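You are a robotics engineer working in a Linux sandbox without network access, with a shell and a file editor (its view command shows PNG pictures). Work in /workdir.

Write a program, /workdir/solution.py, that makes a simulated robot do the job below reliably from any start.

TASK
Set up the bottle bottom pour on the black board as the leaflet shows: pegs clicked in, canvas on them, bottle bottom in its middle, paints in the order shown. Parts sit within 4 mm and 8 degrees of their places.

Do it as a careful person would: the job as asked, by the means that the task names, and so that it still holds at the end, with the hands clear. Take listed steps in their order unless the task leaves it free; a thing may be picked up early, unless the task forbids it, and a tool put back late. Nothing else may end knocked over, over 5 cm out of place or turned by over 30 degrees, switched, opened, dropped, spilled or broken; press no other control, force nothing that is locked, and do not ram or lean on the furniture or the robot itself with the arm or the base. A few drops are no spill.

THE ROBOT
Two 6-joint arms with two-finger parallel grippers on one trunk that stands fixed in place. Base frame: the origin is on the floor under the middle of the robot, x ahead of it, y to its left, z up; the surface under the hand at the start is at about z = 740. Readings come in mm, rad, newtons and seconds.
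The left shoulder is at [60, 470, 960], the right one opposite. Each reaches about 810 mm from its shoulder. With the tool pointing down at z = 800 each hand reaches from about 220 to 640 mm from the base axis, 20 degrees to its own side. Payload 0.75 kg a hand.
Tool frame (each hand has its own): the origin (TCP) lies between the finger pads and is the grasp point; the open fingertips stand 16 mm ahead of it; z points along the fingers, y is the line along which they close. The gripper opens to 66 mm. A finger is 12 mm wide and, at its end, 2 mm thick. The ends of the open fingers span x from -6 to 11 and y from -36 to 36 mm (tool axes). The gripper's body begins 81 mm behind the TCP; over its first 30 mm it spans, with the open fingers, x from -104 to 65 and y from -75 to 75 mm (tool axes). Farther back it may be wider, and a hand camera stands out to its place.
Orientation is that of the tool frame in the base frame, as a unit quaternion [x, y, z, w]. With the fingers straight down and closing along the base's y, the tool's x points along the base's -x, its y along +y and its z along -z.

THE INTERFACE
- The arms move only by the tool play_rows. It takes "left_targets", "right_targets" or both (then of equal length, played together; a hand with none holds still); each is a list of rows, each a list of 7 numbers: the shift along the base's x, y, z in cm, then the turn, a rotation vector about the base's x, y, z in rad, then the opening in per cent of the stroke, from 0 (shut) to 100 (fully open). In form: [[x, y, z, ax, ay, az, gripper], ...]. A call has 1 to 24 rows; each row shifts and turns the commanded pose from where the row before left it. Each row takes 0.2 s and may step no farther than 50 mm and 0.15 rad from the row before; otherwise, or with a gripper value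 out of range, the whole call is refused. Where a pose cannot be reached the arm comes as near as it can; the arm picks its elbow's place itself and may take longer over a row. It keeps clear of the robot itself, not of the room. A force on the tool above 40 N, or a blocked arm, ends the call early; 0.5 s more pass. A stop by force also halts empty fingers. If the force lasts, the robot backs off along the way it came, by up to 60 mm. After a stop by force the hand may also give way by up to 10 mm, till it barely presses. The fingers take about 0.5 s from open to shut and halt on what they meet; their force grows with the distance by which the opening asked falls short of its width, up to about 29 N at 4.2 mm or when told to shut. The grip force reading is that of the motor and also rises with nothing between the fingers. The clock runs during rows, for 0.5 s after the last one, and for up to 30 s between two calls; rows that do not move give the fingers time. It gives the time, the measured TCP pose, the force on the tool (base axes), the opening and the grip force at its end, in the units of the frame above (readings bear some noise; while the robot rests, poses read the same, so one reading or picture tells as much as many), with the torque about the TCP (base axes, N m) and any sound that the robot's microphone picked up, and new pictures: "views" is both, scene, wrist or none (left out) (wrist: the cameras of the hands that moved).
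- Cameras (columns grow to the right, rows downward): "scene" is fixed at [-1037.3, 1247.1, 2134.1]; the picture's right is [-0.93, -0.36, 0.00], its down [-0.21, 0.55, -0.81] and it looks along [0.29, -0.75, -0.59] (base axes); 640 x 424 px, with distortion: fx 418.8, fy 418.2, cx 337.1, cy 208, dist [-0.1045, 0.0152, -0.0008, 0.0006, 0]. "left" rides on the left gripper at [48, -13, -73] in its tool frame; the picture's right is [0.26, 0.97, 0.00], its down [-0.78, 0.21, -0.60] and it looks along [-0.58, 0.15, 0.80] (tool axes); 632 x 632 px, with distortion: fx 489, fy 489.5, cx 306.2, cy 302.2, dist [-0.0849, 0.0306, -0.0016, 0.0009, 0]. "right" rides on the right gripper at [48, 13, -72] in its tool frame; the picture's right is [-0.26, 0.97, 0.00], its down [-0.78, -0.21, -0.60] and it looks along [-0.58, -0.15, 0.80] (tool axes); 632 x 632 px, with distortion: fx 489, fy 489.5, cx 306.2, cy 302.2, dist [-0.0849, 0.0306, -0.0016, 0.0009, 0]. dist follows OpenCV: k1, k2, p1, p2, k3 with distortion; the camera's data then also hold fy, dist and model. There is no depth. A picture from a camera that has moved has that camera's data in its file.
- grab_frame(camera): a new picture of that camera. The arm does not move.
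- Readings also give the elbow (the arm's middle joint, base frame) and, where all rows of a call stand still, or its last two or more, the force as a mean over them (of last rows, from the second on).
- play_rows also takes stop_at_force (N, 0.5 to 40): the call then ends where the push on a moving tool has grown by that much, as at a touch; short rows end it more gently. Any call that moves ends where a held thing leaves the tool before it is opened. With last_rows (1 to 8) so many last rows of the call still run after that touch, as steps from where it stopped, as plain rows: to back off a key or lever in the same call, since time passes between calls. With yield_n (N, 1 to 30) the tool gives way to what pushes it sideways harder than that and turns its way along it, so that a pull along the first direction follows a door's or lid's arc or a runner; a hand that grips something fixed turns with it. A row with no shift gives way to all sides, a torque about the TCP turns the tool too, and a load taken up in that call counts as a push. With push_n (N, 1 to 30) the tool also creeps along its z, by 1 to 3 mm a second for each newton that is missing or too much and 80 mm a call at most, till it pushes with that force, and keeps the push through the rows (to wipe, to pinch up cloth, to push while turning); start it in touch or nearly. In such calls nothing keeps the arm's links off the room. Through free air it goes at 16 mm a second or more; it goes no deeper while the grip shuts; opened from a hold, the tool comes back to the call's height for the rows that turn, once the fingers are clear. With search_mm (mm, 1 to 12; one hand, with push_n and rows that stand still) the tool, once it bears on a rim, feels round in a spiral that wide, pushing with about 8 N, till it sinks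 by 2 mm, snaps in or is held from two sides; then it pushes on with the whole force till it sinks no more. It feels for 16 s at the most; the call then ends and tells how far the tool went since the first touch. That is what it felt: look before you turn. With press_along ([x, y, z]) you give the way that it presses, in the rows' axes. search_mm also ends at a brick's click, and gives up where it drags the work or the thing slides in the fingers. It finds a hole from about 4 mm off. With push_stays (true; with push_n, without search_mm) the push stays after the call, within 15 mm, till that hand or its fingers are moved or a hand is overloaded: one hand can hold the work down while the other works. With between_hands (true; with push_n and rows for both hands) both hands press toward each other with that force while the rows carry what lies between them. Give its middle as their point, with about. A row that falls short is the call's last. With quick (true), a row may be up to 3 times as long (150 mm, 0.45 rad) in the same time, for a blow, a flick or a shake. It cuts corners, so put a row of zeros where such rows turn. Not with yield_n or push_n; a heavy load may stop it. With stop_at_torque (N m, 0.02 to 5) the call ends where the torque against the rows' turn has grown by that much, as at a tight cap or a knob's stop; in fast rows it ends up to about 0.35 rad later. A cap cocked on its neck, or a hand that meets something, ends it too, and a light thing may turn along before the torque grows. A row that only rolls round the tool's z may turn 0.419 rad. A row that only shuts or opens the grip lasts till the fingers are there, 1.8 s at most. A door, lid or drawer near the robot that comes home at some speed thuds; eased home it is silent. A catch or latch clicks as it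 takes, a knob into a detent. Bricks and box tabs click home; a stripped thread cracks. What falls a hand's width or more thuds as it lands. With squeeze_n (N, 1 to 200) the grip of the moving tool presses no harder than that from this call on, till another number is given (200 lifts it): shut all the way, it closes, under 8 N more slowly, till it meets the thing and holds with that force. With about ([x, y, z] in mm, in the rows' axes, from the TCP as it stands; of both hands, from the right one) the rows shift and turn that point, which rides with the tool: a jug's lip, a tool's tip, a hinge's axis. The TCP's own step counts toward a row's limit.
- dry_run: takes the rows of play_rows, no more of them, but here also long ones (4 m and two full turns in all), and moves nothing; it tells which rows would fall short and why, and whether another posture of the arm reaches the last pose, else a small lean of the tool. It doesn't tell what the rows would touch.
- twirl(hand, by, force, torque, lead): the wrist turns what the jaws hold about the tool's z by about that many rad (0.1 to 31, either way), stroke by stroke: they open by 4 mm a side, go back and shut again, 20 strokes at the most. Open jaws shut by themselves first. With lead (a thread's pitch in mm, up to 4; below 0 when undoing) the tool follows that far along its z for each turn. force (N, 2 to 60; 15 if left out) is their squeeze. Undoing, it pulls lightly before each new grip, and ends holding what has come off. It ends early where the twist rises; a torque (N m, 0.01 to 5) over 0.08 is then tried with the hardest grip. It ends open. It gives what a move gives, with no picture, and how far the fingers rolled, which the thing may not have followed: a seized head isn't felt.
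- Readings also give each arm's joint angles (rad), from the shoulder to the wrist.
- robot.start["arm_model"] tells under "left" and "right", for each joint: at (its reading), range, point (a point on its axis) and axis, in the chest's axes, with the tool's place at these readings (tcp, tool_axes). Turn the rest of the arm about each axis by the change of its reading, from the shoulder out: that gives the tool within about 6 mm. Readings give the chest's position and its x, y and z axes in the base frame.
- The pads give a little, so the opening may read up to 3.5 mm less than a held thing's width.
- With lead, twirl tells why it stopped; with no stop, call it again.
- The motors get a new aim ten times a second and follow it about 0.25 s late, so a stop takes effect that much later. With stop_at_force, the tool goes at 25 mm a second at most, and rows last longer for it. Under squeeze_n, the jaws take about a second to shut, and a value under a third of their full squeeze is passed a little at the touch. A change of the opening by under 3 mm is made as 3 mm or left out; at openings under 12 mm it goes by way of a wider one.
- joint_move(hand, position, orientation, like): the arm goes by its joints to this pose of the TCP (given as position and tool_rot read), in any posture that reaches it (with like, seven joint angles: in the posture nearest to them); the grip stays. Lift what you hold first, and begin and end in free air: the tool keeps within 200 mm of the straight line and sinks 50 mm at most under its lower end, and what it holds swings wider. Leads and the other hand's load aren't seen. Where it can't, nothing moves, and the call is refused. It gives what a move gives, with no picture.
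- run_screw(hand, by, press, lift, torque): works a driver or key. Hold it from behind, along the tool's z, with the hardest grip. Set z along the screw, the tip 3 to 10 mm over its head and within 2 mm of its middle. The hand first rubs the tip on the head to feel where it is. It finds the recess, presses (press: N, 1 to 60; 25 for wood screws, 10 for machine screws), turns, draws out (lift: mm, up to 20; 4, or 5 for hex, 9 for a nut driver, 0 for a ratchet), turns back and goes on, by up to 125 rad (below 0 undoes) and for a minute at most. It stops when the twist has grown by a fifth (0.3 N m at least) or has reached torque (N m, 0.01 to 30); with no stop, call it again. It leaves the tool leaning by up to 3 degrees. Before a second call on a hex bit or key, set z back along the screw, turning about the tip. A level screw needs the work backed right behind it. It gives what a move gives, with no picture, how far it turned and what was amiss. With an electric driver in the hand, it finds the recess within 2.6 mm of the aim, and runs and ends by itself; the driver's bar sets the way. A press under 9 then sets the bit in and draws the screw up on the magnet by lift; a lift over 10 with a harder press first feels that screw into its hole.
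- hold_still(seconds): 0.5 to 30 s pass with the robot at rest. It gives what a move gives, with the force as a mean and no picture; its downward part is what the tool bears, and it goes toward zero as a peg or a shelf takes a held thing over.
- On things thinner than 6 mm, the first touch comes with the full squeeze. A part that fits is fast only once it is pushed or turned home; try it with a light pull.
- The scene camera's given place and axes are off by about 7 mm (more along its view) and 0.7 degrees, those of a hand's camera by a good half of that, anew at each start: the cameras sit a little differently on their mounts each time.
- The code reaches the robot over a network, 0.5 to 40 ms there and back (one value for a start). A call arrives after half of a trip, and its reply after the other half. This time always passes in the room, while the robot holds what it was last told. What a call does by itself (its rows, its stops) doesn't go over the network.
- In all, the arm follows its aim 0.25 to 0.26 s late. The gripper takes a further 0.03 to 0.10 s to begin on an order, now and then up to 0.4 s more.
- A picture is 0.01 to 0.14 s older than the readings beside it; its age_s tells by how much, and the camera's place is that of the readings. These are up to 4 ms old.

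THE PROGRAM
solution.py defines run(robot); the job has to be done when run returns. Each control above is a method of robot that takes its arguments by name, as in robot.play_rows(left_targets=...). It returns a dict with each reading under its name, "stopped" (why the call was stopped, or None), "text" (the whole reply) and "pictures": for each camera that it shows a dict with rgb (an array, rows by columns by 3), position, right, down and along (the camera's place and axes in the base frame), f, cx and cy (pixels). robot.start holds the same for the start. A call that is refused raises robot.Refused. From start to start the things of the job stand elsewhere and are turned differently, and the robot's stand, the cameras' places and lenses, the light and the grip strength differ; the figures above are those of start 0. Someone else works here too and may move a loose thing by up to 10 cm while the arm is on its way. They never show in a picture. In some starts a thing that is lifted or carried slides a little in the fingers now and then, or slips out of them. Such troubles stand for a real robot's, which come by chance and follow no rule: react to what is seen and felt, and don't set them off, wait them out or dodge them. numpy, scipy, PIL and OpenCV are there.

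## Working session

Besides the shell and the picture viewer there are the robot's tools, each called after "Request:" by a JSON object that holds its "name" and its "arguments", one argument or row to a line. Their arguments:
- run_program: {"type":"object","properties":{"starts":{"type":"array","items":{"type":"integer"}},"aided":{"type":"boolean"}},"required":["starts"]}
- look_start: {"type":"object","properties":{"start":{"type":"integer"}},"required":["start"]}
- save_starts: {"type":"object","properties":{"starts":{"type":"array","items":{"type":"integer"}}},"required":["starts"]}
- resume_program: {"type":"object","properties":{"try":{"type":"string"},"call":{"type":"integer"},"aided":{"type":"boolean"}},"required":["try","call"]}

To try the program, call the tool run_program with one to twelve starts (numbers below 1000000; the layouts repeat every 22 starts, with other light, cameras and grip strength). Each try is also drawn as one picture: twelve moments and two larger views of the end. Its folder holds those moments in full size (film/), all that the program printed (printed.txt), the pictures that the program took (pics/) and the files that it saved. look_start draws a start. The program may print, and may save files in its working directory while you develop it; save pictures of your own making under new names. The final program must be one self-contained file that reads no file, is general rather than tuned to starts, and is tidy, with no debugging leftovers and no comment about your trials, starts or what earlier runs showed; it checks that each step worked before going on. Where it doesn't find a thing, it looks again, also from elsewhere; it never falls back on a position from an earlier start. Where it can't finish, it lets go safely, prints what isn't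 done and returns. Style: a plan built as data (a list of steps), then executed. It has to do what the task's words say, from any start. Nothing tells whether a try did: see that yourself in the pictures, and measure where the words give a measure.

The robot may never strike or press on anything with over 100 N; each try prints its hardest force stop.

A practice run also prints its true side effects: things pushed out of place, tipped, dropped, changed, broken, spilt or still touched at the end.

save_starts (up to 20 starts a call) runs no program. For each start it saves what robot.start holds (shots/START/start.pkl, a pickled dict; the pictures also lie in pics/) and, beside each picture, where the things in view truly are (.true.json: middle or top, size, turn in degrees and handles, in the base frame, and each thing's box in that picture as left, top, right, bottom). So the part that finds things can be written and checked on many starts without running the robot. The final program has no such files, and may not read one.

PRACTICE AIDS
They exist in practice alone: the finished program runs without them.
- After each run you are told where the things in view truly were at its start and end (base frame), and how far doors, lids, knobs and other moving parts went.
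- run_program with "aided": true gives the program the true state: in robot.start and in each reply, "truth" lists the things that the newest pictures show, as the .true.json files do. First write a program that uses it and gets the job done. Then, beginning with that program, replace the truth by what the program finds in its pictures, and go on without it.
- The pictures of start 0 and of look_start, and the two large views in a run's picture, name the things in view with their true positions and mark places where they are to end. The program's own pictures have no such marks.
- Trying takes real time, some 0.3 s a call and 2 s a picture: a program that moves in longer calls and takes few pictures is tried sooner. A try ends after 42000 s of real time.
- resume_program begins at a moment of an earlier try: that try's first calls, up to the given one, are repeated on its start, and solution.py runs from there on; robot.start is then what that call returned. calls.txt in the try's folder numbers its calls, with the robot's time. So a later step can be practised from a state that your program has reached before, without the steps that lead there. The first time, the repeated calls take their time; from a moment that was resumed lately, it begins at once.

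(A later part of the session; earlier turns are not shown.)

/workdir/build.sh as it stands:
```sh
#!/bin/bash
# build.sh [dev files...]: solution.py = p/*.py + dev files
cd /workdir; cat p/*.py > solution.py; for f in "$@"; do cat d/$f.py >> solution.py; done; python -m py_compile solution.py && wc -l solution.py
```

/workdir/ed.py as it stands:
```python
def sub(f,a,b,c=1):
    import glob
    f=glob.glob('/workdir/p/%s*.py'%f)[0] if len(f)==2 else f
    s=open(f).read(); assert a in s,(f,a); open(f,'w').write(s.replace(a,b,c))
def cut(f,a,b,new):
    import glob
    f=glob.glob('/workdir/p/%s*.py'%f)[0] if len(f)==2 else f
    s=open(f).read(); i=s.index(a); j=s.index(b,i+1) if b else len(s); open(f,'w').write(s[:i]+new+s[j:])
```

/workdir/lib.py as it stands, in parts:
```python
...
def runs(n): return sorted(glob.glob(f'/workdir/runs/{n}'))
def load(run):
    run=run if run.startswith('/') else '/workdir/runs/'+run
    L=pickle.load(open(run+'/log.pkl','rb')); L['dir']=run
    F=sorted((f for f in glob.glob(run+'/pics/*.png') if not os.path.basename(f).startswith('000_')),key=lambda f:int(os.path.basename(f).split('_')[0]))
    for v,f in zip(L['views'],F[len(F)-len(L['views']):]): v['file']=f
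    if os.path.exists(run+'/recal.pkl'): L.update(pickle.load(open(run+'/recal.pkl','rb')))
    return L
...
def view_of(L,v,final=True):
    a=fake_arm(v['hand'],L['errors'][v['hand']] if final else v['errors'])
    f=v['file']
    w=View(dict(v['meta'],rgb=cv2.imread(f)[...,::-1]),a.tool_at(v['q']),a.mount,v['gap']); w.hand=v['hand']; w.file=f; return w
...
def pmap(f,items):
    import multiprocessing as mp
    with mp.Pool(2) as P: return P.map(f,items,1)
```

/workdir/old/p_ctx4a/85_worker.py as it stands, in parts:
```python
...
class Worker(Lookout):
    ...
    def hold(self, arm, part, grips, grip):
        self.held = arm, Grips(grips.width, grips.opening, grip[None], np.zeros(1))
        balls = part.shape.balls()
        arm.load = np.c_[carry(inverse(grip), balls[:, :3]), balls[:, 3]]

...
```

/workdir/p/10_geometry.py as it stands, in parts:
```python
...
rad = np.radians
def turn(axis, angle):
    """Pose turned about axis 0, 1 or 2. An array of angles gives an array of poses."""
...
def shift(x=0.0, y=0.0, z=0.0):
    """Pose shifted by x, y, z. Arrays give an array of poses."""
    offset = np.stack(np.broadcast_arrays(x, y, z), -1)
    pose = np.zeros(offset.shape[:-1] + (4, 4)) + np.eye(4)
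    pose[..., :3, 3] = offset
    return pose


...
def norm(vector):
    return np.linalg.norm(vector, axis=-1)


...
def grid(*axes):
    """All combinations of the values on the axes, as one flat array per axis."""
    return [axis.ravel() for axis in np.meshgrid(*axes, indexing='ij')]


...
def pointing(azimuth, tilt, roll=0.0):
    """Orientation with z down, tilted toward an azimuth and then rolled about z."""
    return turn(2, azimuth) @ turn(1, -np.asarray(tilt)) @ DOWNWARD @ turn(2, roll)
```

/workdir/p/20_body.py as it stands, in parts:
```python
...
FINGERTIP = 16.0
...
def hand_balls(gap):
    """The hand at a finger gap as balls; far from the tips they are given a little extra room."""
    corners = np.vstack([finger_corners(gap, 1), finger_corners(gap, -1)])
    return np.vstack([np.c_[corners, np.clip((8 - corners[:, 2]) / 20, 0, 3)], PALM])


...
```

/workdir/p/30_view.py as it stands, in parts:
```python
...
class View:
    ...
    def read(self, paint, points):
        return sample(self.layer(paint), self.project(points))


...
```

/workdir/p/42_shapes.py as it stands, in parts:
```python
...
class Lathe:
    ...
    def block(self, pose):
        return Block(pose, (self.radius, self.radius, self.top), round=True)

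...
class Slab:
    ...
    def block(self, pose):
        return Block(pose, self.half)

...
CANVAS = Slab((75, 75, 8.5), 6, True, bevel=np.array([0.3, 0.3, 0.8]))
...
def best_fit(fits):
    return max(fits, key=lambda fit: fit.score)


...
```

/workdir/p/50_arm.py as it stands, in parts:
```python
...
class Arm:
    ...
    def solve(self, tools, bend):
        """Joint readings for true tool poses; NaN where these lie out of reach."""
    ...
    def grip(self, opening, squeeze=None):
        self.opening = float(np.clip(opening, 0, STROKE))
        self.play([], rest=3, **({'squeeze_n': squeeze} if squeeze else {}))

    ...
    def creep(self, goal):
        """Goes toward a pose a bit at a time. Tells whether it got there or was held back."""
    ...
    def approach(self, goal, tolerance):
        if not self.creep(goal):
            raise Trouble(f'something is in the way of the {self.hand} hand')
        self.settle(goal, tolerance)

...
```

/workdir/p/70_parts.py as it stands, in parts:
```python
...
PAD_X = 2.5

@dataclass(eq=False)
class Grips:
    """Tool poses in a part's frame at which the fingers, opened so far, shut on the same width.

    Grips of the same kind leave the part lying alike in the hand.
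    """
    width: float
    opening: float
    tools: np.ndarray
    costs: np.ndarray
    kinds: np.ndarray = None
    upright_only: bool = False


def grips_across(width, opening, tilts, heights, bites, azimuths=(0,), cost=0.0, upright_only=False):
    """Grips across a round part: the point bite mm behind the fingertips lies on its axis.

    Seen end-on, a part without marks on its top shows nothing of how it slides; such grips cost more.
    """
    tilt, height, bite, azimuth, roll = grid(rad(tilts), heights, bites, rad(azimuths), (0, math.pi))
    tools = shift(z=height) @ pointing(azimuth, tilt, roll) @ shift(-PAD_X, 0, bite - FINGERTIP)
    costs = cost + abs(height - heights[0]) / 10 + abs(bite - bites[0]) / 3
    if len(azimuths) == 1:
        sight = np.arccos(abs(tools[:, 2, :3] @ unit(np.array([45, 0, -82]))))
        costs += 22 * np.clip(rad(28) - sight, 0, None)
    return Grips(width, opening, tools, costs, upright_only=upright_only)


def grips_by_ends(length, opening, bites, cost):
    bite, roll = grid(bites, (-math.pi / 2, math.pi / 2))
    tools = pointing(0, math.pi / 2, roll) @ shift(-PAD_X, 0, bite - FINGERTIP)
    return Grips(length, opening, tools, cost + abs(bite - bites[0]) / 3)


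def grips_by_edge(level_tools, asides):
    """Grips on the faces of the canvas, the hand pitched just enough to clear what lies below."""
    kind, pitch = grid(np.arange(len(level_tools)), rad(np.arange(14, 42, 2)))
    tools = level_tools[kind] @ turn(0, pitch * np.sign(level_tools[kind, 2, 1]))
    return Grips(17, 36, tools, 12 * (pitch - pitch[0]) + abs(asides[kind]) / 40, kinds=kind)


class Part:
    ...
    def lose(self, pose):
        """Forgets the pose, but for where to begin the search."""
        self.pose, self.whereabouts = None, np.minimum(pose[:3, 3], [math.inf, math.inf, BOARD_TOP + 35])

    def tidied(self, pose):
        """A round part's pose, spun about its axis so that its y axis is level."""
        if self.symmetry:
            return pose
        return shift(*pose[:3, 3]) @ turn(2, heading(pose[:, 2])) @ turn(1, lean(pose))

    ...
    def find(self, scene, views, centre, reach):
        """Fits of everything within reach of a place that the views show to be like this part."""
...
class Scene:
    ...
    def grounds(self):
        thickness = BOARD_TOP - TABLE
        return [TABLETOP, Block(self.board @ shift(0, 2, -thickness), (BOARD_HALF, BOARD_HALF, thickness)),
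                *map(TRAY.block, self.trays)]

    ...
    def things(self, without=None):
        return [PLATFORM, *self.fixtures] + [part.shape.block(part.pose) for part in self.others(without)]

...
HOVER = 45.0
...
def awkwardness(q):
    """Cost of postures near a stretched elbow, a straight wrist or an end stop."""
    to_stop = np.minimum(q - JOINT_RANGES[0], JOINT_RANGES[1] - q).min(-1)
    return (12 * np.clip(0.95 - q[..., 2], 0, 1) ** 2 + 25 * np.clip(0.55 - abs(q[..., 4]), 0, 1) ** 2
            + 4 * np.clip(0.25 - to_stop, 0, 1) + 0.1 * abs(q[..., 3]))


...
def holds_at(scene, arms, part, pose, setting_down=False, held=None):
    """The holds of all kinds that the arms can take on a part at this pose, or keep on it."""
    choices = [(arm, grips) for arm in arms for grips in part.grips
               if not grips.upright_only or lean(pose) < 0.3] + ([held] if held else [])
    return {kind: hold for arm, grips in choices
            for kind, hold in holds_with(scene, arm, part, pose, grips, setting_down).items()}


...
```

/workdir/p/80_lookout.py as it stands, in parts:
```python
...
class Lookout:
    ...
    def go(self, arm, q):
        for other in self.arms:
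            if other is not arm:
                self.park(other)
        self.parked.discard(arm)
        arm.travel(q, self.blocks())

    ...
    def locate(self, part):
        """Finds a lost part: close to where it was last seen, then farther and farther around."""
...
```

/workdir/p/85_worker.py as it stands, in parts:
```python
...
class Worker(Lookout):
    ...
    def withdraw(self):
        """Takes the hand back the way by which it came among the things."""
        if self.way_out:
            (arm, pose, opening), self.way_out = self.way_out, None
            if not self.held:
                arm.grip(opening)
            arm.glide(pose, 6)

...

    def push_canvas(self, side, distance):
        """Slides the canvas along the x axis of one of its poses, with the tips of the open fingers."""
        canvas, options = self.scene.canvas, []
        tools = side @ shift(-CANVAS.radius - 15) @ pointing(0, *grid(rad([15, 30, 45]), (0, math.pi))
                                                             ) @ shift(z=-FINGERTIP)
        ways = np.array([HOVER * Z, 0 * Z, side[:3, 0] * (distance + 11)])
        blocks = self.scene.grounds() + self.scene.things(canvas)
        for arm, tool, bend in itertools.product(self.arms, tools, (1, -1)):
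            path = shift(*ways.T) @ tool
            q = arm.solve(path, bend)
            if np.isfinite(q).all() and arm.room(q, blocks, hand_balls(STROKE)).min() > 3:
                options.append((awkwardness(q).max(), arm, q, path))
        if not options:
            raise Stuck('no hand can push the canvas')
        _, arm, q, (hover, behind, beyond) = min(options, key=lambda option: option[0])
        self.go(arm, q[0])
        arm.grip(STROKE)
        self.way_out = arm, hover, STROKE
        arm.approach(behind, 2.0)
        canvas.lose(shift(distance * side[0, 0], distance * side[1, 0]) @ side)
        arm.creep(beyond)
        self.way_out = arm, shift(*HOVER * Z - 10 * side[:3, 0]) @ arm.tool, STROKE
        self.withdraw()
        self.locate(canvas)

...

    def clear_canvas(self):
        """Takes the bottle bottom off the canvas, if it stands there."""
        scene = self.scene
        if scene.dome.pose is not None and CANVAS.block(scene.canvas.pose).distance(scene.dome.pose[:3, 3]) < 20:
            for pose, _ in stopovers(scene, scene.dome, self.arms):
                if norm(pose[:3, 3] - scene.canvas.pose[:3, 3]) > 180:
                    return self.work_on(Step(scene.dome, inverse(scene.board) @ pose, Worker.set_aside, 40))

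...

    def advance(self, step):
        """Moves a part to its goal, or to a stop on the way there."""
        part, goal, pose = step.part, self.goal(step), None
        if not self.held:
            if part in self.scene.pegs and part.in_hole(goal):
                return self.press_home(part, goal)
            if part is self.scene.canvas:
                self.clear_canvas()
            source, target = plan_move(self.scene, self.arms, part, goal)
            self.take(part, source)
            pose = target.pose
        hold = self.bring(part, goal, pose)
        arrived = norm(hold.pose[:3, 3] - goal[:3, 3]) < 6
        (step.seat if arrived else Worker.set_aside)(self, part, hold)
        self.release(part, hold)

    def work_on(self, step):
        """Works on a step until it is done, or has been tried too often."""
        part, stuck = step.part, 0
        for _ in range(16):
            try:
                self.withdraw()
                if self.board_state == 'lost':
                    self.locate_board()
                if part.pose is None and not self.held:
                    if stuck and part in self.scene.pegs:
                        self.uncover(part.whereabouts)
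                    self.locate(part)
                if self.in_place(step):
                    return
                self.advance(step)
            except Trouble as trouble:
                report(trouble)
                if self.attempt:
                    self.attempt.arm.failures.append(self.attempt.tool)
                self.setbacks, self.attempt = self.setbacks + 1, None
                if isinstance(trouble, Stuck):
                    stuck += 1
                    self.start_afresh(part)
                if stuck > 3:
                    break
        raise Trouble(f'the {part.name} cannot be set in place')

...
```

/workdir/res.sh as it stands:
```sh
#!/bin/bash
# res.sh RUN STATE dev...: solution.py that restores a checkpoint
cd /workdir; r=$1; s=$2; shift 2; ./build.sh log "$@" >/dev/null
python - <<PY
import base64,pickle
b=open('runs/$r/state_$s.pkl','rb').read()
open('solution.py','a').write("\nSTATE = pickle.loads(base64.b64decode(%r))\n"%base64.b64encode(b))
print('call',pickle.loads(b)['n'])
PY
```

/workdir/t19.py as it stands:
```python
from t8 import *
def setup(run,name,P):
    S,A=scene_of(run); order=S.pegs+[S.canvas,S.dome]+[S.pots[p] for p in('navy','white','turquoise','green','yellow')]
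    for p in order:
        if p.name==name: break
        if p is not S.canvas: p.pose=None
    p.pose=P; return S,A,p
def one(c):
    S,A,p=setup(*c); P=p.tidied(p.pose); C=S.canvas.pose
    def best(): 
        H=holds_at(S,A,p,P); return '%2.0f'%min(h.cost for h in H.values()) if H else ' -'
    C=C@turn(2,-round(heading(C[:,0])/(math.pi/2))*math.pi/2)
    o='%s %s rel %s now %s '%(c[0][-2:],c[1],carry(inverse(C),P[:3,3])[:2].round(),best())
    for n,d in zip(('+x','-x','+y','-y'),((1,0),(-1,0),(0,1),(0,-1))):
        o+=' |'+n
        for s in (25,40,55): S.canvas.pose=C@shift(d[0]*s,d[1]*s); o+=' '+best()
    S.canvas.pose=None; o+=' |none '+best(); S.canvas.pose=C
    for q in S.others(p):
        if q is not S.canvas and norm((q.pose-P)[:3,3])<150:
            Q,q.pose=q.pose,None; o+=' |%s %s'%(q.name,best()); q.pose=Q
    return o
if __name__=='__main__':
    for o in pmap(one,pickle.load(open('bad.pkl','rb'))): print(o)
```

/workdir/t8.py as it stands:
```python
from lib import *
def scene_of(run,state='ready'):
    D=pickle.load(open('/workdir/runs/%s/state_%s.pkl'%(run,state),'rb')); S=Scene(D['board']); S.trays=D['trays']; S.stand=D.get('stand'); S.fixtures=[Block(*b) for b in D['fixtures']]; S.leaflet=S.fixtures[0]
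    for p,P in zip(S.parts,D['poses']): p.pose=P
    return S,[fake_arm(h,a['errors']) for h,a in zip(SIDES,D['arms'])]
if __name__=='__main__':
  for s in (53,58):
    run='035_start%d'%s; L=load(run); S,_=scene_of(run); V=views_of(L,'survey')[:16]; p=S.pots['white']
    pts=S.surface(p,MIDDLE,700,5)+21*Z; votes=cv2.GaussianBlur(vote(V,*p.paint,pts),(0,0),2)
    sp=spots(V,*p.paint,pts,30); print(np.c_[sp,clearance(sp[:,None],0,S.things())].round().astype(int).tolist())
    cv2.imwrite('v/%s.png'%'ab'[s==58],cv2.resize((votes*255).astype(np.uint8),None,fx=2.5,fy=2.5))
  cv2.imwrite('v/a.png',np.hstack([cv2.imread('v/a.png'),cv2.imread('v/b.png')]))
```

```bash
cd /workdir; cat t3.out; ps aux | grep "python t" | head; nproc; uptime
```

```text
t0 |p L1:1,1 R0:1,1|p L0:1,0|p L0:0,3|p L1:1,1 L0:0,0|c L0:2,3|b R0:0,1|n R2:0,3|w R1:0,0|t R0:0,0|g R0:0,0|y R0:0,0 41s
23 |p L0:1,1 L0:0,1|p L0:1,0|p L0:1,1|p L0:0,0|c L0:3,3|b R0:0,2|n R0:0,0 L1:0,0|w R0:0,0 L1:1,2|t R1:1,0 L1:1,4|g R1:1,2|y R1:0,1 50s
24 |p L1:3,1 L0:0,1|p L1:1,1 L0:1,1|p L0:2,1 L0:0,1|p L0:1,1|c L0:2,3|b R0:0,1|n R1:0,1|w R1:0,0|t R0:0,0|g R0:0,0|y R2:0,0 R2:0,1 48s
25 |p L1:5,1 L0:0,1|p L0:2,1|p L0:1,2|p L3:3,2 L0:1,0|c L0:2,3|b R0:0,1|n R2:0,0 L2:0,0|w R0:0,1|t R0:0,0|g R0:0,0|y R0:0,0 52s
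26 |p L0:0,0 R0:2,1|p L0:3,1|p L0:3,1|p L0:2,1 L0:0,0|c L0:2,3|b R0:0,2|n R2:0,1 L2:0,1|w R1:0,1|t R2:0,0 R2:0,1|g R2:0,0 R2:1,0|y R0:0,0 45s
27 |p L0:1,1|p L0:2,0|p L0:1,0 R0:1,0|p L1:1,1 R0:1,0|c L0:2,3|b R0:0,1|n R0:0,0|w R0:0,0|t R0:0,0|g R1:0,1|y R1:0,3 42s
28 |p L0:2,0 L0:1,1|p L0:0,0 L0:0,0|p L1:1,1 L0:1,0|p L0:0,0|c L0:2,3|b R0:0,2|n R2:1,0 L0:0,0|w R0:0,0 L0:0,0|t R0:0,0 L1:0,1|g R1:1,1|y R2:0,1 55s
29 |p L0:0,0 L0:2,1|p L1:3,1 L0:0,0|p L0:2,1|p L0:0,0 L0:0,0|c L0:2,3|b R0:0,2|n R2:0,0 L0:0,0|w R0:0,0 L0:0,0|t R2:1,3|g R0:0,0|y R2:1,0 R2:0,0 53s
30 |p L0:2,0 L0:0,0|p L0:2,1|p L1:1,1 L0:0,0|p L0:0,0 L0:0,0|c L0:2,3|b R0:0,2|n R2:1,1 L0:0,0|w R0:0,0 L0:0,0|t R0:0,0 L1:0,1|g R1:1,1|y R1:0,0 61s
31 |p L1:3,1 L0:0,0|p L0:1,0|p L0:1,2 L0:0,0|p L0:1,1|c L0:2,3|b R0:0,2|n R2:0,1 L2:0,1|w R2:0,1 L0:0,0|t R1:0,0|g R0:0,0|y R0:0,0 52s
32 |p L3:2,2 L0:0,0|p L0:2,0|p L0:0,0|p L1:2,1 L0:0,0|c L0:2,3|b R0:0,2|n R0:0,0 L0:0,0|w R1:0,1|t R2:0,1|g R0:0,0|y R0:0,0 52s
34 |p L0:2,1|p L0:0,0|p L0:1,1|p L1:1,1 L0:0,0|c L0:2,3|b R0:0,2|n R0:0,0 L0:0,0|w R1:0,1|t R1:0,0|g R0:0,0|y R2:1,0 R2:0,0 45s
35 |p L0:0,0 L0:1,1|p L0:2,2|p L0:2,0 R0:1,0|p L0:2,0|c L0:2,3|b R0:0,1|n R1:0,1|w R1:0,0|t R2:0,0|g R0:0,0|y R0:0,0 43s
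36 |p L0:2,0|p L0:0,0 L0:0,0|p L0:1,0 R0:2,1|p L0:1,1|c L0:2,3|b R0:0,2|n R0:0,0 L0:0,0|w R2:0,0 L0:0,0|t R1:0,1|g R0:0,0|y R2:0,1 46s
37 |p L1:1,1 R0:0,0|p L0:1,0|p L0:1,1|p L0:1,1 L0:1,1|c L0:2,3|b R0:0,2|n R0:0,0 L1:0,1|w R1:0,2|t R1:0,0|g R0:0,0|y R0:0,0 48s
38 |p L0:0,0|p L0:1,1 L0:0,2|p L3:2,3 R0:0,1|p L0:3,1 R0:0,0|c L0:2,3|b R0:0,2|n R0:0,0|w R0:0,0|t R0:0,0|g R0:0,0|y R2:1,1 53s
39 |p L0:0,0 R0:1,1|p L0:0,0|p L1:1,1 L0:0,1|p L0:4,1|c L0:2,3|b R0:0,1|n R1:0,1|w R0:0,0|t R0:0,0|g R0:0,0|y R2:0,0 46s
41 |p L0:0,0 L0:0,3|p R0:2,1|p L0:1,1|p L0:0,1|c L0:2,3|b R0:0,2|n R1:0,0|w R2:0,0 R2:1,1|t R2:0,0|g R0:0,0|y R0:0,0 46s
42 |p L0:5,1|p L2:6,2 L0:1,0|p L2:3,2|p L0:1,0|c L0:3,3|b R0:0,2|n R1:1,2 L0:0,0|w R1:1,2 L1:0,2|t R2:0,0 L1:3,3|g R1:1,4|y R2:1,2 67s
43 |p L0:1,1|p L0:1,0|p L0:3,1|p L0:3,1|c L0:2,3|b R0:0,1|n R2:0,0 L2:0,1|w R0:0,1|t R2:0,0|g R0:0,0|y R0:0,0 62s
agent    10489  0.0  0.0   4320  2644 ?        S    09:20   0:00 grep python t
2
 09:20:40 up 15:34,  0 users,  load average: 0.06, 0.02, 0.00
```

```bash
cd /workdir && time OMP_NUM_THREADS=1 timeout 560 python t19.py
```

```text
50 peg 4 rel [32. 46.] now  -  |+x  -  -  - |-x  -  - 10 |+y  -  -  - |-y 13  5  4 |none  3
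51 peg 4 rel [-66. -48.] now  -  |+x  3  2  1 |-x  -  -  - |+y  5  2  0 |-y  -  -  - |none  0
51 peg 4 rel [-35. -38.] now  -  |+x  - 11  5 |-x  -  -  - |+y  5  4  3 |-y  -  -  - |none  2
51 yellow paint rel [ 221. -595.] now  -  |+x  -  -  - |-x  -  -  - |+y  -  -  - |-y  -  -  - |none  -
52 peg 1 rel [-42. -41.] now  -  |+x  5  3  2 |-x  -  -  - |+y  -  7  3 |-y  -  -  - |none  1 |peg 2  - |peg 4  -
54 peg 3 rel [78. 33.] now  -  |+x  -  -  - |-x  3  3  1 |+y  -  -  - |-y  -  3  1 |none  1
55 peg 4 rel [-37. -70.] now  -  |+x  2  1  0 |-x  -  -  - |+y  0  0  0 |-y  -  -  - |none  0
58 peg 2 rel [-73. -47.] now  -  |+x  3  1  1 |-x  -  -  - |+y  2  2  1 |-y  -  -  - |none  0
58 peg 4 rel [ 59. -41.] now  -  |+x  -  -  - |-x  9  4  1 |+y 15  6  1 |-y  -  -  - |none  0
59 peg 4 rel [-51. -58.] now  -  |+x  3  3  1 |-x  -  -  - |+y  3  2  1 |-y  -  -  - |none  0
60 peg 3 rel [-34. -56.] now  -  |+x  -  4  3 |-x  -  -  - |+y  5  3  2 |-y  -  -  - |none  1 |peg 4  -
61 peg 4 rel [ 57. -41.] now  -  |+x  -  -  - |-x  - 12  4 |+y  -  - 10 |-y  -  -  - |none  3
62 peg 3 rel [ 78. -38.] now  -  |+x  -  -  - |-x  -  -  7 |+y  - 12  6 |-y  -  -  - |none  4
63 peg 1 rel [-39. -73.] now  -  |+x  4  2  2 |-x  -  -  - |+y  3  2  2 |-y  -  -  - |none  2
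64 peg 4 rel [ 124. -200.] now  -  |+x  -  -  - |-x  -  -  - |+y  -  -  - |-y  -  -  - |none  -
65 peg 4 rel [-68. -42.] now  -  |+x  4  2  1 |-x  -  -  - |+y  4  3  1 |-y  -  -  - |none  0
68 peg 2 rel [-76.  38.] now  -  |+x  2  0  0 |-x  -  -  - |+y  -  -  - |-y  2  1  0 |none  0 |peg 3  -
68 peg 4 rel [ 49. -45.] now  -  |+x  -  -  - |-x 13  4  2 |+y  - 12  3 |-y  -  -  - |none  1
70 peg 2 rel [-59. -33.] now  -  |+x  7  4  2 |-x  -  -  - |+y  6  6  3 |-y  -  -  - |none  1 |peg 3  - |peg 4  -
70 peg 2 rel [-48. -70.] now  -  |+x  3  2  2 |-x  -  -  - |+y  5  3  2 |-y  -  -  - |none  2 |peg 3  - |peg 4  -
real	4m0.451s
user	6m49.827s
sys	0m54.124s
```

```bash
cd /workdir && cat chk.py | head -40 && ls runs | tr '\n' ' ' && cat > t20.py <<'E'
"""which things were moved by someone: truth jumps while the thing was not near the hand"""
from lib import *
for run in runs('03[0-9]_*')+runs('04*'):
    try: L=load(run)
    except Exception as e: continue
    D=open(run+'/dev.txt').read() if os.path.exists(run+'/dev.txt') else ''
    T=[l for l in open(run+'/printed.txt').read().split('\n') if 'Trying' in l]
    print(os.path.basename(run), len(L['views']), '; '.join(t[14:60] for t in T)[:260])
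E
python t20.py
```

```text
"""chk.py RUNGLOB: troubles and true final errors"""
from lib import *
import collections,re
for r in runs(sys.argv[1]):
    D=open(r+'/dev.txt').read().split('\n'); L=pickle.load(open(r+'/log.pkl','rb')); T={}; pegs=[]
    for v in L['views']:
        for t in v['truth'] or []:
            T[t['name']]=t
    n=int(r.split('start')[1]); o='%s L%d calls %d views %d '%(os.path.basename(r),n%22,L['log'][-1][3],len(L['views']))
    if 'black pouring board' in T:
        B=T['black pouring board']; F=inverse(shift(*B['centre'][:2],761)@turn(2,rad(B['yaw'])))
        G={'small blank canvas':(0,-52,32.5),'small bottle bottom':(0,-52,53.5),**{p+' paint pot':(58*(k-2),100,14) for k,p in enumerate(('navy','white','turquoise','green','yellow'))}}
        o+='err '+' '.join('%.1f'%norm(carry(F,T[k]['centre'])-g) if k in T else '?' for k,g in G.items())
    print(o,'snaps',sum('heard: snap' in d for d in D),'|',open(r+'/printed.txt').read().strip()[-150:].replace('\n',' '))
    C=collections.Counter(d[3:] for d in D if d.startswith('!!'))
    for k,c in C.items(): print('     ',c,k)
    for d in D:
        if 'heard' in d and 'snap' not in d: print('     ',d.strip()[:150])
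002_start1 004_start0 005_start0 006_start0 006_start12 006_start16 007_start0 008_start12 009_start0 010_start0 011_start23 011_start24 011_start25 011_start26 011_start27 011_start28 011_start29 011_start30 011_start31 011_start32 011_start33 012_start34 012_start35 012_start36 012_start37 012_start38 012_start39 012_start40 012_start41 012_start42 012_start43 013_start33 013_start34 013_start43 014_start34 014_start43 015_start0 015_start2 016_start0 017_start0 018_start0 019_start0 020_start0 021_start0 022_start0 023_start0 024_start0 025_start0 026_start0 027_start0 028_start0 029_start0 030_start0 031_start0 032_start45 032_start46 032_start47 032_start48 033_start46 034_start46 035_start49 035_start50 035_start51 035_start52 035_start53 035_start54 035_start55 035_start56 035_start57 035_start58 035_start59 035_start60 036_start61 036_start62 036_start63 036_start64 036_start65 036_start66 036_start67 036_start68 036_start69 036_start70 036_start75 036_start80 030_start0 5 
031_start0 78 
032_start45 477 
032_start46 477 
032_start47 244 
032_start48 214 
033_start46 50 
034_start46 156 
035_start49 183 
035_start50 192 
035_start51 202 
035_start52 213 
035_start53 305 
035_start54 170 
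035_start55 185 
035_start56 169 
035_start57 167 
035_start58 280 
035_start59 170 
035_start60 210 
036_start61 167 
036_start62 183 
036_start63 163 
036_start64 82 
036_start65 149 
036_start66 167 
036_start67 175 
036_start68 180 
036_start69 174 
036_start70 236 
036_start75 177 
036_start80 185 
```

```bash
cd /workdir && cat > t20.py <<'E'
"""which things were moved by someone: truth jumps between two views, other than by our own carrying"""
from lib import *
for run in runs('032_*')+runs('03[5-9]_*')+runs('04*'):
    L=load(run); last={}; out=[]
    for k,v in enumerate(L['views']):
        T=v['truth'] or []
        for t in T:
            if 'peg' in t['name']: continue
            c=np.array(t['centre']); p=last.get(t['name'])
            if p is not None and norm((c-p)[:2])>15 and abs(c[2]-p[2])<12 and c[2]<800 and v['gap']>20 and norm((c-p)[:2])<105:
                out.append('%s v%d %s->%s'%(t['name'][:12],k,p.round().astype(int),c.round().astype(int)))
            last[t['name']]=c
    D=[d[3:] for d in open(run+'/dev.txt').read().split('\n') if d.startswith('!!') and ('peg' in d or 'canvas' in d or 'board' in d)]
    print(os.path.basename(run)[4:], '; '.join(out)[:230],'|',[d[:32] for d in D][:3])
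E
python t20.py
```

```text
start45  | ['the peg 3 is not where it was th', 'the peg 3 is nowhere to be seen', 'the peg 3 is nowhere to be seen']
start46  | ['the peg 3 is not where it was th', 'the peg 3 is nowhere to be seen', 'the peg 3 is nowhere to be seen']
start47  | ['the peg 3 is not where it was th', 'the peg 3 is not where it was th', 'the peg 3 has slid in the finger']
start48  | ['the peg 3 is not where it was th', 'the peg 4 is not where it was th']
start49  | []
start50 small bottle v110 [ 531 -375  759]->[ 538 -465  753] | ['there is no way to bring the can']
start51  | []
start52 navy paint p v140 [ 662 -400  760]->[ 681 -385  760] | ['the peg 2 is not where it was th']
start53  | ['the canvas is not where it was t', 'the canvas is not where it was t', 'the canvas is not where it was t']
start54  | ['the peg 3 is not where it was th', 'the peg 4 is not where it was th']
start55  | []
start56  | ['the peg 4 is not where it was th']
start57  | ['the canvas is not where it was t']
start58  | []
start59  | []
start60  | ['the canvas has slid in the finge']
start61  | ['the peg 3 is not where it was th']
start62  | []
start63  | ['the peg 2 has slid in the finger', 'the peg 3 is not where it was th']
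start64  | ['the peg 4 is not where it was th', 'no hand can take the peg 4', 'no hand can push the canvas']
start65  | []
start66  | ['the peg 2 is not where it was th']
start67 white paint  v120 [ 489 -281  775]->[ 540 -304  775] | []
start68  | []
start69  | ['the peg 1 is not where it was th', 'the peg 3 is not where it was th', 'the peg 4 is not where it was th']
start70  | ['the peg 4 is not where it was th']
start75  | []
start80  | ['the peg 2 is not where it was th']
```

```bash
cd /workdir && cat ed.py && python - <<'E'
from ed import *
cut('85','    def push_canvas(self','    def clear_canvas(self','''    def push_canvas(self, push):
        arm, canvas = push.arm, self.scene.canvas
        self.go(arm, push.hover)
        arm.grip(0)
        self.way_out = arm, arm.tool, 0
        arm.approach(push.start, 2.0)
        canvas.lose(push.result)
        arm.creep(push.end)
        self.way_out = arm, shift(*HOVER * Z - 10 * push.result[:3, 0]) @ arm.tool, 0
        self.withdraw()
        self.locate(canvas)

    def uncover(self, peg):
        """Slides the canvas along its stand, off a peg that may be hidden or hemmed in by it."""
        push = plan_push(self.scene, self.arms, peg)
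        if push:
            self.push_canvas(push)

''')
sub('85','''            if part is self.scene.canvas:
                self.clear_canvas()
''','''            if part in self.scene.pegs and hindrance(self.scene, self.arms, part) > 12:
                self.uncover(part)
            if part is self.scene.canvas:
                self.clear_canvas()
''')
sub('85','self.uncover(part.whereabouts)','self.uncover(part)')
open('p/70_parts.py','a').write('''

@dataclass
class Push:
    """How an arm slides the canvas to a new pose with its shut fingers, from start to end."""
    arm: Arm
    hover: np.ndarray
    start: np.ndarray
    end: np.ndarray
    result: np.ndarray
    cost: float


def pushes(scene, arms, side, distance):
    """The ways to push the canvas along the x axis of one of its poses."""
    slants = grid(rad(range(-135, 181, 45)), rad(range(0, 61, 15)), rad(range(0, 360, 45)))
    tools = side @ shift(-CANVAS.radius - 16) @ pointing(*slants) @ shift(-PAD_X, 0, -FINGERTIP)
    path = [shift(*way) @ tools for way in (HOVER * Z, 0 * Z, (distance + 10) * side[:3, 0])]
    hand, canvas = hand_balls(0), [CANVAS.block(side)]
    blocks = scene.grounds() + scene.things(scene.canvas)
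    for arm, bend in itertools.product(arms, (1, -1)):
        q = np.array([arm.solve(poses, bend) for poses in path])
        fine = np.flatnonzero(abs(np.diff(q, axis=0)).max((0, 2)) < 0.6)
        room = np.min([arm.room(step[fine], blocks + canvas * (k < 2), hand)
                       for k, step in enumerate(q)], 0)
        costs = awkwardness(q[:, fine]).max(0) + abs(slants[0][fine]) * slants[1][fine]
        for k, cost in zip(fine[room > 4], costs[room > 4]):
            yield Push(arm, q[0, k], path[1][k], path[2][k], side @ shift(distance), cost)


def hindrance(scene, arms, part):
    """What it costs to take a part; of one that is not seen, how close the canvas is to it."""
    if part.pose is None:
        return 50 - norm((scene.canvas.pose[:3, 3] - part.whereabouts)[:2]) / 5
    holds = holds_at(scene, arms, part, part.tidied(part.pose))
    return min((hold.cost for hold in holds.values()), default=50)


def plan_push(scene, arms, part):
    """The push of the canvas that does most to lay a part open, or None if none is any use.

    Beyond 25 mm from the middle of its stand the canvas tips, and cannot be pushed again.
    """
    pose, best = scene.canvas.pose, None
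    if pose is None or norm((pose - scene.stand)[:2, 3]) > 30:
        return None
    least = hindrance(scene, arms, part) - 1
    for side, reach in itertools.product(pose @ turn(2, rad([0, 90, 180, 270])), (25, 40, 55)):
        distance = reach - (side - scene.stand)[:3, 3] @ side[:3, 0]
        push = min(pushes(scene, arms, side, distance), key=lambda push: push.cost, default=None)
        if push and distance > 10:
            scene.canvas.pose = push.result
            total = hindrance(scene, arms, part) + push.cost / 2 + reach / 15
            scene.canvas.pose = pose
            if total < least:
                least, best = total, push
    return best
''')
E
cat > t21.py <<'E'
from t19 import *
def one(c):
    S,A,p=setup(*c); t=time.time(); C=S.canvas.pose; u=plan_push(S,A,p)
    o='%s %s %.0fs '%(c[0][-2:],c[1],time.time()-t)
    if u:
        S.canvas.pose=u.result; d=u.start[:3,2]
        o+='%s shift %s cost %.1f tool z %s then %.1f canvas holds %d'%(u.arm.hand,(u.result-C)[:2,3].round(),u.cost,d,hindrance(S,A,p),len(holds_at(S,A,S.canvas,u.result)))
    return o
if __name__=='__main__':
    B=pickle.load(open('bad.pkl','rb'))
    S,A=scene_of('036_start64','peg_3'); L=load('036_start64'); p=S.pegs[3]
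    F=p.find(S,[view_of(L,L['views'][k]) for k in (80,81)],p.pose[:3,3],100); B=[('036_start64','peg 4',p.tidied(best_fit(F).pose))]+B
    for o in pmap(one,B): print(o)
E
time OMP_NUM_THREADS=1 timeout 560 python t21.py
```

```text
def sub(f,a,b,c=1):
    import glob
    f=glob.glob('/workdir/p/%s*.py'%f)[0] if len(f)==2 else f
    s=open(f).read(); assert a in s,(f,a); open(f,'w').write(s.replace(a,b,c))
def cut(f,a,b,new):
    import glob
    f=glob.glob('/workdir/p/%s*.py'%f)[0] if len(f)==2 else f
    s=open(f).read(); i=s.index(a); j=s.index(b,i+1) if b else len(s); open(f,'w').write(s[:i]+new+s[j:])
64 peg 4 9s left shift [-0. 55.] cost 0.2 tool z [ 0.  0. -1.] then 6.1 canvas holds 10
50 peg 4 22s left shift [  0. -40.] cost 0.0 tool z [ 0. -0. -1.] then 5.3 canvas holds 6
51 peg 4 23s left shift [-1. 55.] cost 0.1 tool z [ 0.  0. -1.] then 0.2 canvas holds 10
51 peg 4 24s left shift [-1. 40.] cost 0.1 tool z [ 0.  0. -1.] then 3.7 canvas holds 10
51 yellow paint 2s 
52 peg 1 22s left shift [55.  3.] cost 0.0 tool z [ 0. -0. -1.] then 2.0 canvas holds 9
54 peg 3 17s left shift [-55.   3.] cost 0.0 tool z [ 0.  0. -1.] then 0.5 canvas holds 10
55 peg 4 24s left shift [-1. 25.] cost 0.0 tool z [ 0.  0. -1.] then 0.5 canvas holds 10
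58 peg 2 27s left shift [ 0. 25.] cost 0.0 tool z [ 0. -0. -1.] then 1.8 canvas holds 10
58 peg 4 21s left shift [-55.   1.] cost 0.0 tool z [ 0. -0. -1.] then 1.1 canvas holds 10
59 peg 4 25s left shift [ 9. 54.] cost 0.0 tool z [-0. -0. -1.] then 0.7 canvas holds 10
60 peg 3 26s left shift [ 0. 40.] cost 0.0 tool z [ 0.  0. -1.] then 2.9 canvas holds 10
61 peg 4 21s left shift [-56.   0.] cost 0.6 tool z [ 0.19 -0.18 -0.97] then 3.9 canvas holds 14
62 peg 3 18s left shift [ 4. 54.] cost 0.4 tool z [ 0.26 -0.02 -0.97] then 6.5 canvas holds 10
63 peg 1 21s left shift [40. -3.] cost 0.0 tool z [ 0. -0. -1.] then 1.7 canvas holds 8
64 peg 4 18s 
65 peg 4 40s left shift [40. -5.] cost 0.0 tool z [-0. -0. -1.] then 1.6 canvas holds 8
68 peg 2 45s left shift [40.  4.] cost 0.0 tool z [ 0. -0. -1.] then 0.3 canvas holds 8
68 peg 4 40s left shift [-55.  -5.] cost 0.0 tool z [ 0. -0. -1.] then 2.1 canvas holds 10
70 peg 2 42s left shift [55. -4.] cost 0.0 tool z [-0. -0. -1.] then 1.8 canvas holds 10
70 peg 2 31s left shift [25. -2.] cost 0.0 tool z [-0. -0. -1.] then 3.0 canvas holds 8
real	4m48.283s
user	7m10.175s
sys	0m32.966s
```

```bash
cd /workdir && python - <<'E'
from ed import *
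sub('85','''                if part.pose is None and not self.held:
                    if stuck and part in self.scene.pegs:
                        self.uncover(part)
                    self.locate(part)
''','''                if not self.held:
                    self.seek(part, stuck)
''')
sub('85','''    def advance(self, step):''','''    def seek(self, part, stuck):
        """Finds a part again if it is lost. A peg that has eluded one search may be under the canvas."""
        if self.scene.canvas.pose is None:
            self.locate(self.scene.canvas)
        if part.pose is None:
            if stuck and part in self.scene.pegs:
                self.uncover(part)
            self.locate(part)

    def advance(self, step):''')
E
cat d/trace.py | head -50; ./res.sh 036_start64 peg_3 trace full
```

```text
def traced(cls, name, show):
    f = getattr(cls, name)
    def g(self, *a, **k):
        try: r = f(self, *a, **k)
        except Trouble:
            t = show(self, 'FAIL', *a, **k)
            if t: say(t)
            raise
        t = show(self, r, *a, **k)
        if t: say(t)
        return r
    setattr(cls, name, g)
def force(a): return np.array(a.reply[a.hand + '_force']).round()
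VERBOSE = False
traced(Arm, 'glide', lambda a, r, goal, *x, **k: VERBOSE and '    #%d glide err %s F%s gap %.1f' % (a.robot.n, fmt(difference(a.tool, goal)), force(a), a.gap))
traced(Arm, 'press', lambda a, r, goal, f: '  #%d press %d %s F%s' % (a.robot.n, f, difference(a.tool, goal)[:3], force(a)))
traced(Arm, 'grip', lambda a, r, o, *x, **k: o == 0 and '  #%d shut gap %.1f' % (a.robot.n, a.gap))
traced(Arm, 'approach', lambda a, r, goal, tol: (VERBOSE or norm(difference(a.tool, goal)[:3]) > tol + 0.3) and '  #%d approach err %s' % (a.robot.n, fmt(difference(a.tool, goal))))
LAST = []
_fit = Part.fit
def fit(*a, **k):
    r = _fit(*a, **k)
    if a[4][0] == 12: say('  v%d lying %s %d/%d' % (a[1][0].number, fmt(difference(r.pose, a[2])), r.hits, r.in_sight))
    LAST.append(r); del LAST[:-8]; return r
Part.fit = fit
def _confirmed(w, r, part, views, pose):
    for v in views: w.arms[0].robot.views[v.number]['part'] = (part.name, LAST[-1].pose)
    return '  v%d confirm %s %s %d/%d' % (views[0].number, r or '', fmt(difference(LAST[-1].pose, pose)), LAST[-1].hits, LAST[-1].in_sight)
traced(Lookout, 'confirm', _confirmed)
_inspect = Worker.inspect_grip
def inspect(w, part):
    before = inverse(w.grip); v = _inspect(w, part); f = best_fit(LAST[1:]); g = LAST[0]; say('  v%d in hand %s %d/%d (slid %d/%d) gap %.1f' % (v.number, fmt(difference(inverse(w.grip), before)), g.hits, g.in_sight, f.hits, f.in_sight, w.held[0].gap)); w.arms[0].robot.views[-1]['held'] = (part.name, inverse(w.grip)); return v
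Worker.inspect_grip = inspect
_marks = fit_markings
def fit_markings(views, guess, freedom, spans, covers):
    f = _marks(views, guess, freedom, spans, covers); d = difference(f.pose, guess)
    if covers and (VERBOSE or f.in_sight >= 25 and (f.share < 0.75 or norm(d[:3]) > 1)): say('  v%d board %s %d/%d' % (views[0].number, fmt(d), f.hits, f.in_sight))
    return f
def describe(h): return '%s g%d tilt %.0f cost %.1f' % (h.arm.hand, h.grips.width, 180 - np.degrees(lean(h.tool)), h.cost)
traced(Worker, 'locate', lambda w, r, part: part.pose is not None and '  v%d located %s lean %.0f' % (len(w.arms[0].robot.views) - 1, part.pose[:3, 3], np.degrees(lean(part.pose))))
_plan_move = plan_move
def plan_move(scene, arms, part, goal, held=None, regrip=False):
    a, b = _plan_move(scene, arms, part, goal, held, regrip); say(' plan', part.name, 'held' if held else describe(a), '->', describe(b), 'GOAL' if norm(b.pose[:3, 3] - goal[:3, 3]) < 1 else b.pose[:3, 3].round()); return a, b
def report(trouble): say('!!', trouble)
call 410
```

Request:
{"name": "resume_program", "arguments": {
  "try": "036_start64",
  "call": 410,
  "aided": true
}}

```text
start 64: the program ran to its end; ended at 1244 s after 622 calls; force stops 0; side effects: none; picture: runs/037_start64/film.png
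truly, at the start (base frame, mm): black pouring board middle [548.0, 50.0, 750.0], turned -90.0 degrees; small blank canvas middle [598.0, 350.0, 787.0], turned -90.0 degrees; small bottle bottom middle [487.0, -156.0, 762.0], turned 29.0 degrees; navy paint pot middle [694.0, -267.0, 775.0], turned -148.0 degrees; white paint pot middle [556.0, -277.0, 775.0], turned 17.0 degrees; turquoise paint pot middle [487.0, -414.0, 760.0], turned 23.0 degrees; green paint pot middle [471.0, -237.0, 775.0], turned 8.0 degrees; yellow paint pot middle [366.0, -354.0, 760.0], turned -92.0 degrees; red peg middle [461.0, 473.0, 750.0], turned 63.0 degrees; red peg middle [448.0, 225.0, 749.0], turned -132.0 degrees; red peg middle [719.0, 248.0, 749.0], turned -142.0 degrees; red peg middle [407.0, 359.0, 758.0], turned 20.0 degrees; paint pot board middle [560.0, -247.0, 744.0], turned -88.0 degrees
truly, at the end (base frame, mm): black pouring board middle [548.0, 50.0, 750.0], turned -90.0 degrees; small blank canvas middle [497.0, 51.0, 794.0], turned -91.0 degrees; small bottle bottom middle [498.0, 51.0, 815.0], turned 126.0 degrees; navy paint pot middle [647.0, 167.0, 775.0], turned -83.0 degrees; white paint pot middle [647.0, 110.0, 775.0], turned 59.0 degrees; turquoise paint pot middle [648.0, 50.0, 775.0], turned -113.0 degrees; green paint pot middle [649.0, -7.0, 775.0], turned -82.0 degrees; yellow paint pot middle [647.0, -67.0, 775.0], turned 98.0 degrees; canvas board middle [549.0, 350.0, 759.0], turned -90.0 degrees; paint pot board middle [560.0, -247.0, 744.0], turned -88.0 degrees
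The pour is set up.
```

```bash
cd /workdir && head -60 runs/037_start64/dev.txt | cut -c1-150; python chk.py '037_*'
```

```text
miss [1. 0.]
== checkpoint peg 1 call 410
miss [0.5 0. ]
== checkpoint peg 2 call 410
miss [0.8 0. ]
== checkpoint peg 3 call 410
 plan peg 4 left g19 tilt 27 cost 5.8 -> left g19 tilt 65 cost 3.5 GOAL
  v0 confirm FAIL [0.0 0.0 0.0 | 0.0 0.0 0.0] 0/39
!! the peg 4 is not where it was thought to be
  v2 located [745.6 305.2 749.6] lean 91
  #433 shut gap 0.0
  #443 approach err [-1.6 0.5 -2.1 | 0.2 0.2 -0.6]
  #452 shut gap 0.0
  v4 located [540.3 354.  777.3] lean 12
 plan peg 4 left g8 tilt 35 cost 5.2 -> left g8 tilt 30 cost 2.3 [436. 180. 771.]
  v5 confirm  [-0.5 -0.3 -0.8 | -0.1 -0.1 -1.5] 32/33
  v6 confirm  [-0.8 0.5 -0.3 | 0.9 0.6 -0.0] 23/24
  v7 confirm  [0.1 -0.2 -0.5 | 0.2 0.1 0.4] 21/24
  #476 shut gap 6.5
  v8 in hand [0.0 0.0 0.0 | 0.0 0.0 0.0] 6/7 (slid 7/7) gap 6.5
  v9 in hand [0.0 0.0 0.0 | 0.0 0.0 0.0] 5/6 (slid 7/8) gap 6.5
  v10 in hand [0.0 0.0 0.0 | 0.0 0.0 0.0] 5/6 (slid 8/8) gap 6.5
  v11 confirm  [0.7 -1.1 -0.1 | -0.0 0.8 -0.1] 94/94
 plan peg 4 left g19 tilt 26 cost 0.1 -> left g19 tilt 65 cost 0.4 GOAL
  v13 confirm  [-0.1 -0.2 -0.1 | -0.0 -1.9 -0.1] 48/48
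  v14 confirm  [0.4 0.2 -0.2 | -0.0 -0.6 -0.0] 48/48
  v15 confirm  [-0.5 -0.0 -0.1 | 0.0 0.3 -0.1] 47/47
  #517 shut gap 17.4
  v16 in hand [0.2 -0.1 -0.3 | -0.2 0.1 0.3] 33/33 (slid 33/33) gap 17.4
  v17 in hand [-0.2 -0.1 0.6 | -0.2 0.3 0.3] 30/33 (slid 31/34) gap 17.4
  v17 board [-2.0 0.2 0.0 | 0.0 0.0 0.1] 92/100
  v18 in hand [-0.1 0.0 0.2 | -0.0 0.1 0.0] 31/33 (slid 31/33) gap 17.4
  v18 board [2.0 -0.4 0.0 | 0.0 0.0 -0.1] 105/140
  #535 press 8 [0.2 0.3 2.6] F[-4.  4. 17.]
   #536 None heard: snap
  #536 press 15 [-0.1  0.1 -0.5] F[ 0. -1. 18.]
  v19 confirm  [-0.0 -0.5 0.3 | -1.7 1.5 -0.0] 55/57
miss [0.6 0. ]
== checkpoint peg 4 call 549
 plan canvas left g17 tilt 62 cost 3.5 -> left g17 tilt 64 cost 2.2 GOAL
  v21 confirm  [0.3 0.4 0.0 | -0.4 0.3 -0.0] 74/78
  v22 confirm  [0.3 0.2 -0.2 | 0.1 -0.0 -0.0] 74/79
  v23 confirm  [0.2 -0.5 0.9 | -0.3 -0.5 -0.0] 71/79
  #566 shut gap 23.9
  v24 in hand [-3.1 1.0 0.1 | -1.0 1.0 -0.6] 44/60 (slid 58/67) gap 16.2
  v25 in hand [-0.0 -0.0 0.1 | -0.0 -0.1 0.0] 59/68 (slid 52/52) gap 16.2
  #577 shut gap 16.8
  v26 lying [-2.9 -7.2 0.4 | 0.5 -0.0 -3.2] 71/75
  v27 lying [-2.5 -1.8 0.4 | 0.2 -0.0 -1.0] 73/77
  v28 lying [-0.2 0.3 0.6 | 0.4 -0.1 -0.9] 73/76
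  v29 confirm  [0.9 1.3 0.4 | -0.3 -0.0 -0.9] 241/246
miss [1.7 0. ]
== checkpoint canvas call 600
 plan bottle bottom right g57 tilt 40 cost 0.3 -> right g57 tilt 40 cost 2.0 GOAL
  v31 confirm  [-0.0 0.4 -0.0 | 0.4 0.4 0.4] 50/50
  v32 confirm  [-0.2 0.0 -0.0 | -0.3 0.3 -0.1] 48/49
  v33 confirm  [0.2 0.1 -0.0 | 1.1 -0.7 0.2] 46/47
  #618 shut gap 54.2
  v34 in hand [-0.3 0.7 0.0 | 0.2 0.1 0.2] 45/47 (slid 46/47) gap 54.2
  v35 in hand [0.0 -0.2 -0.0 | -0.8 0.3 -0.5] 46/47 (slid 47/48) gap 54.2
037_start64 L20 calls 1032 views 107 err 1.5 2.3 1.4 2.2 0.0 1.4 1.4 snaps 1 | The pour is set up.
      1 the peg 4 is not where it was thought to be
```

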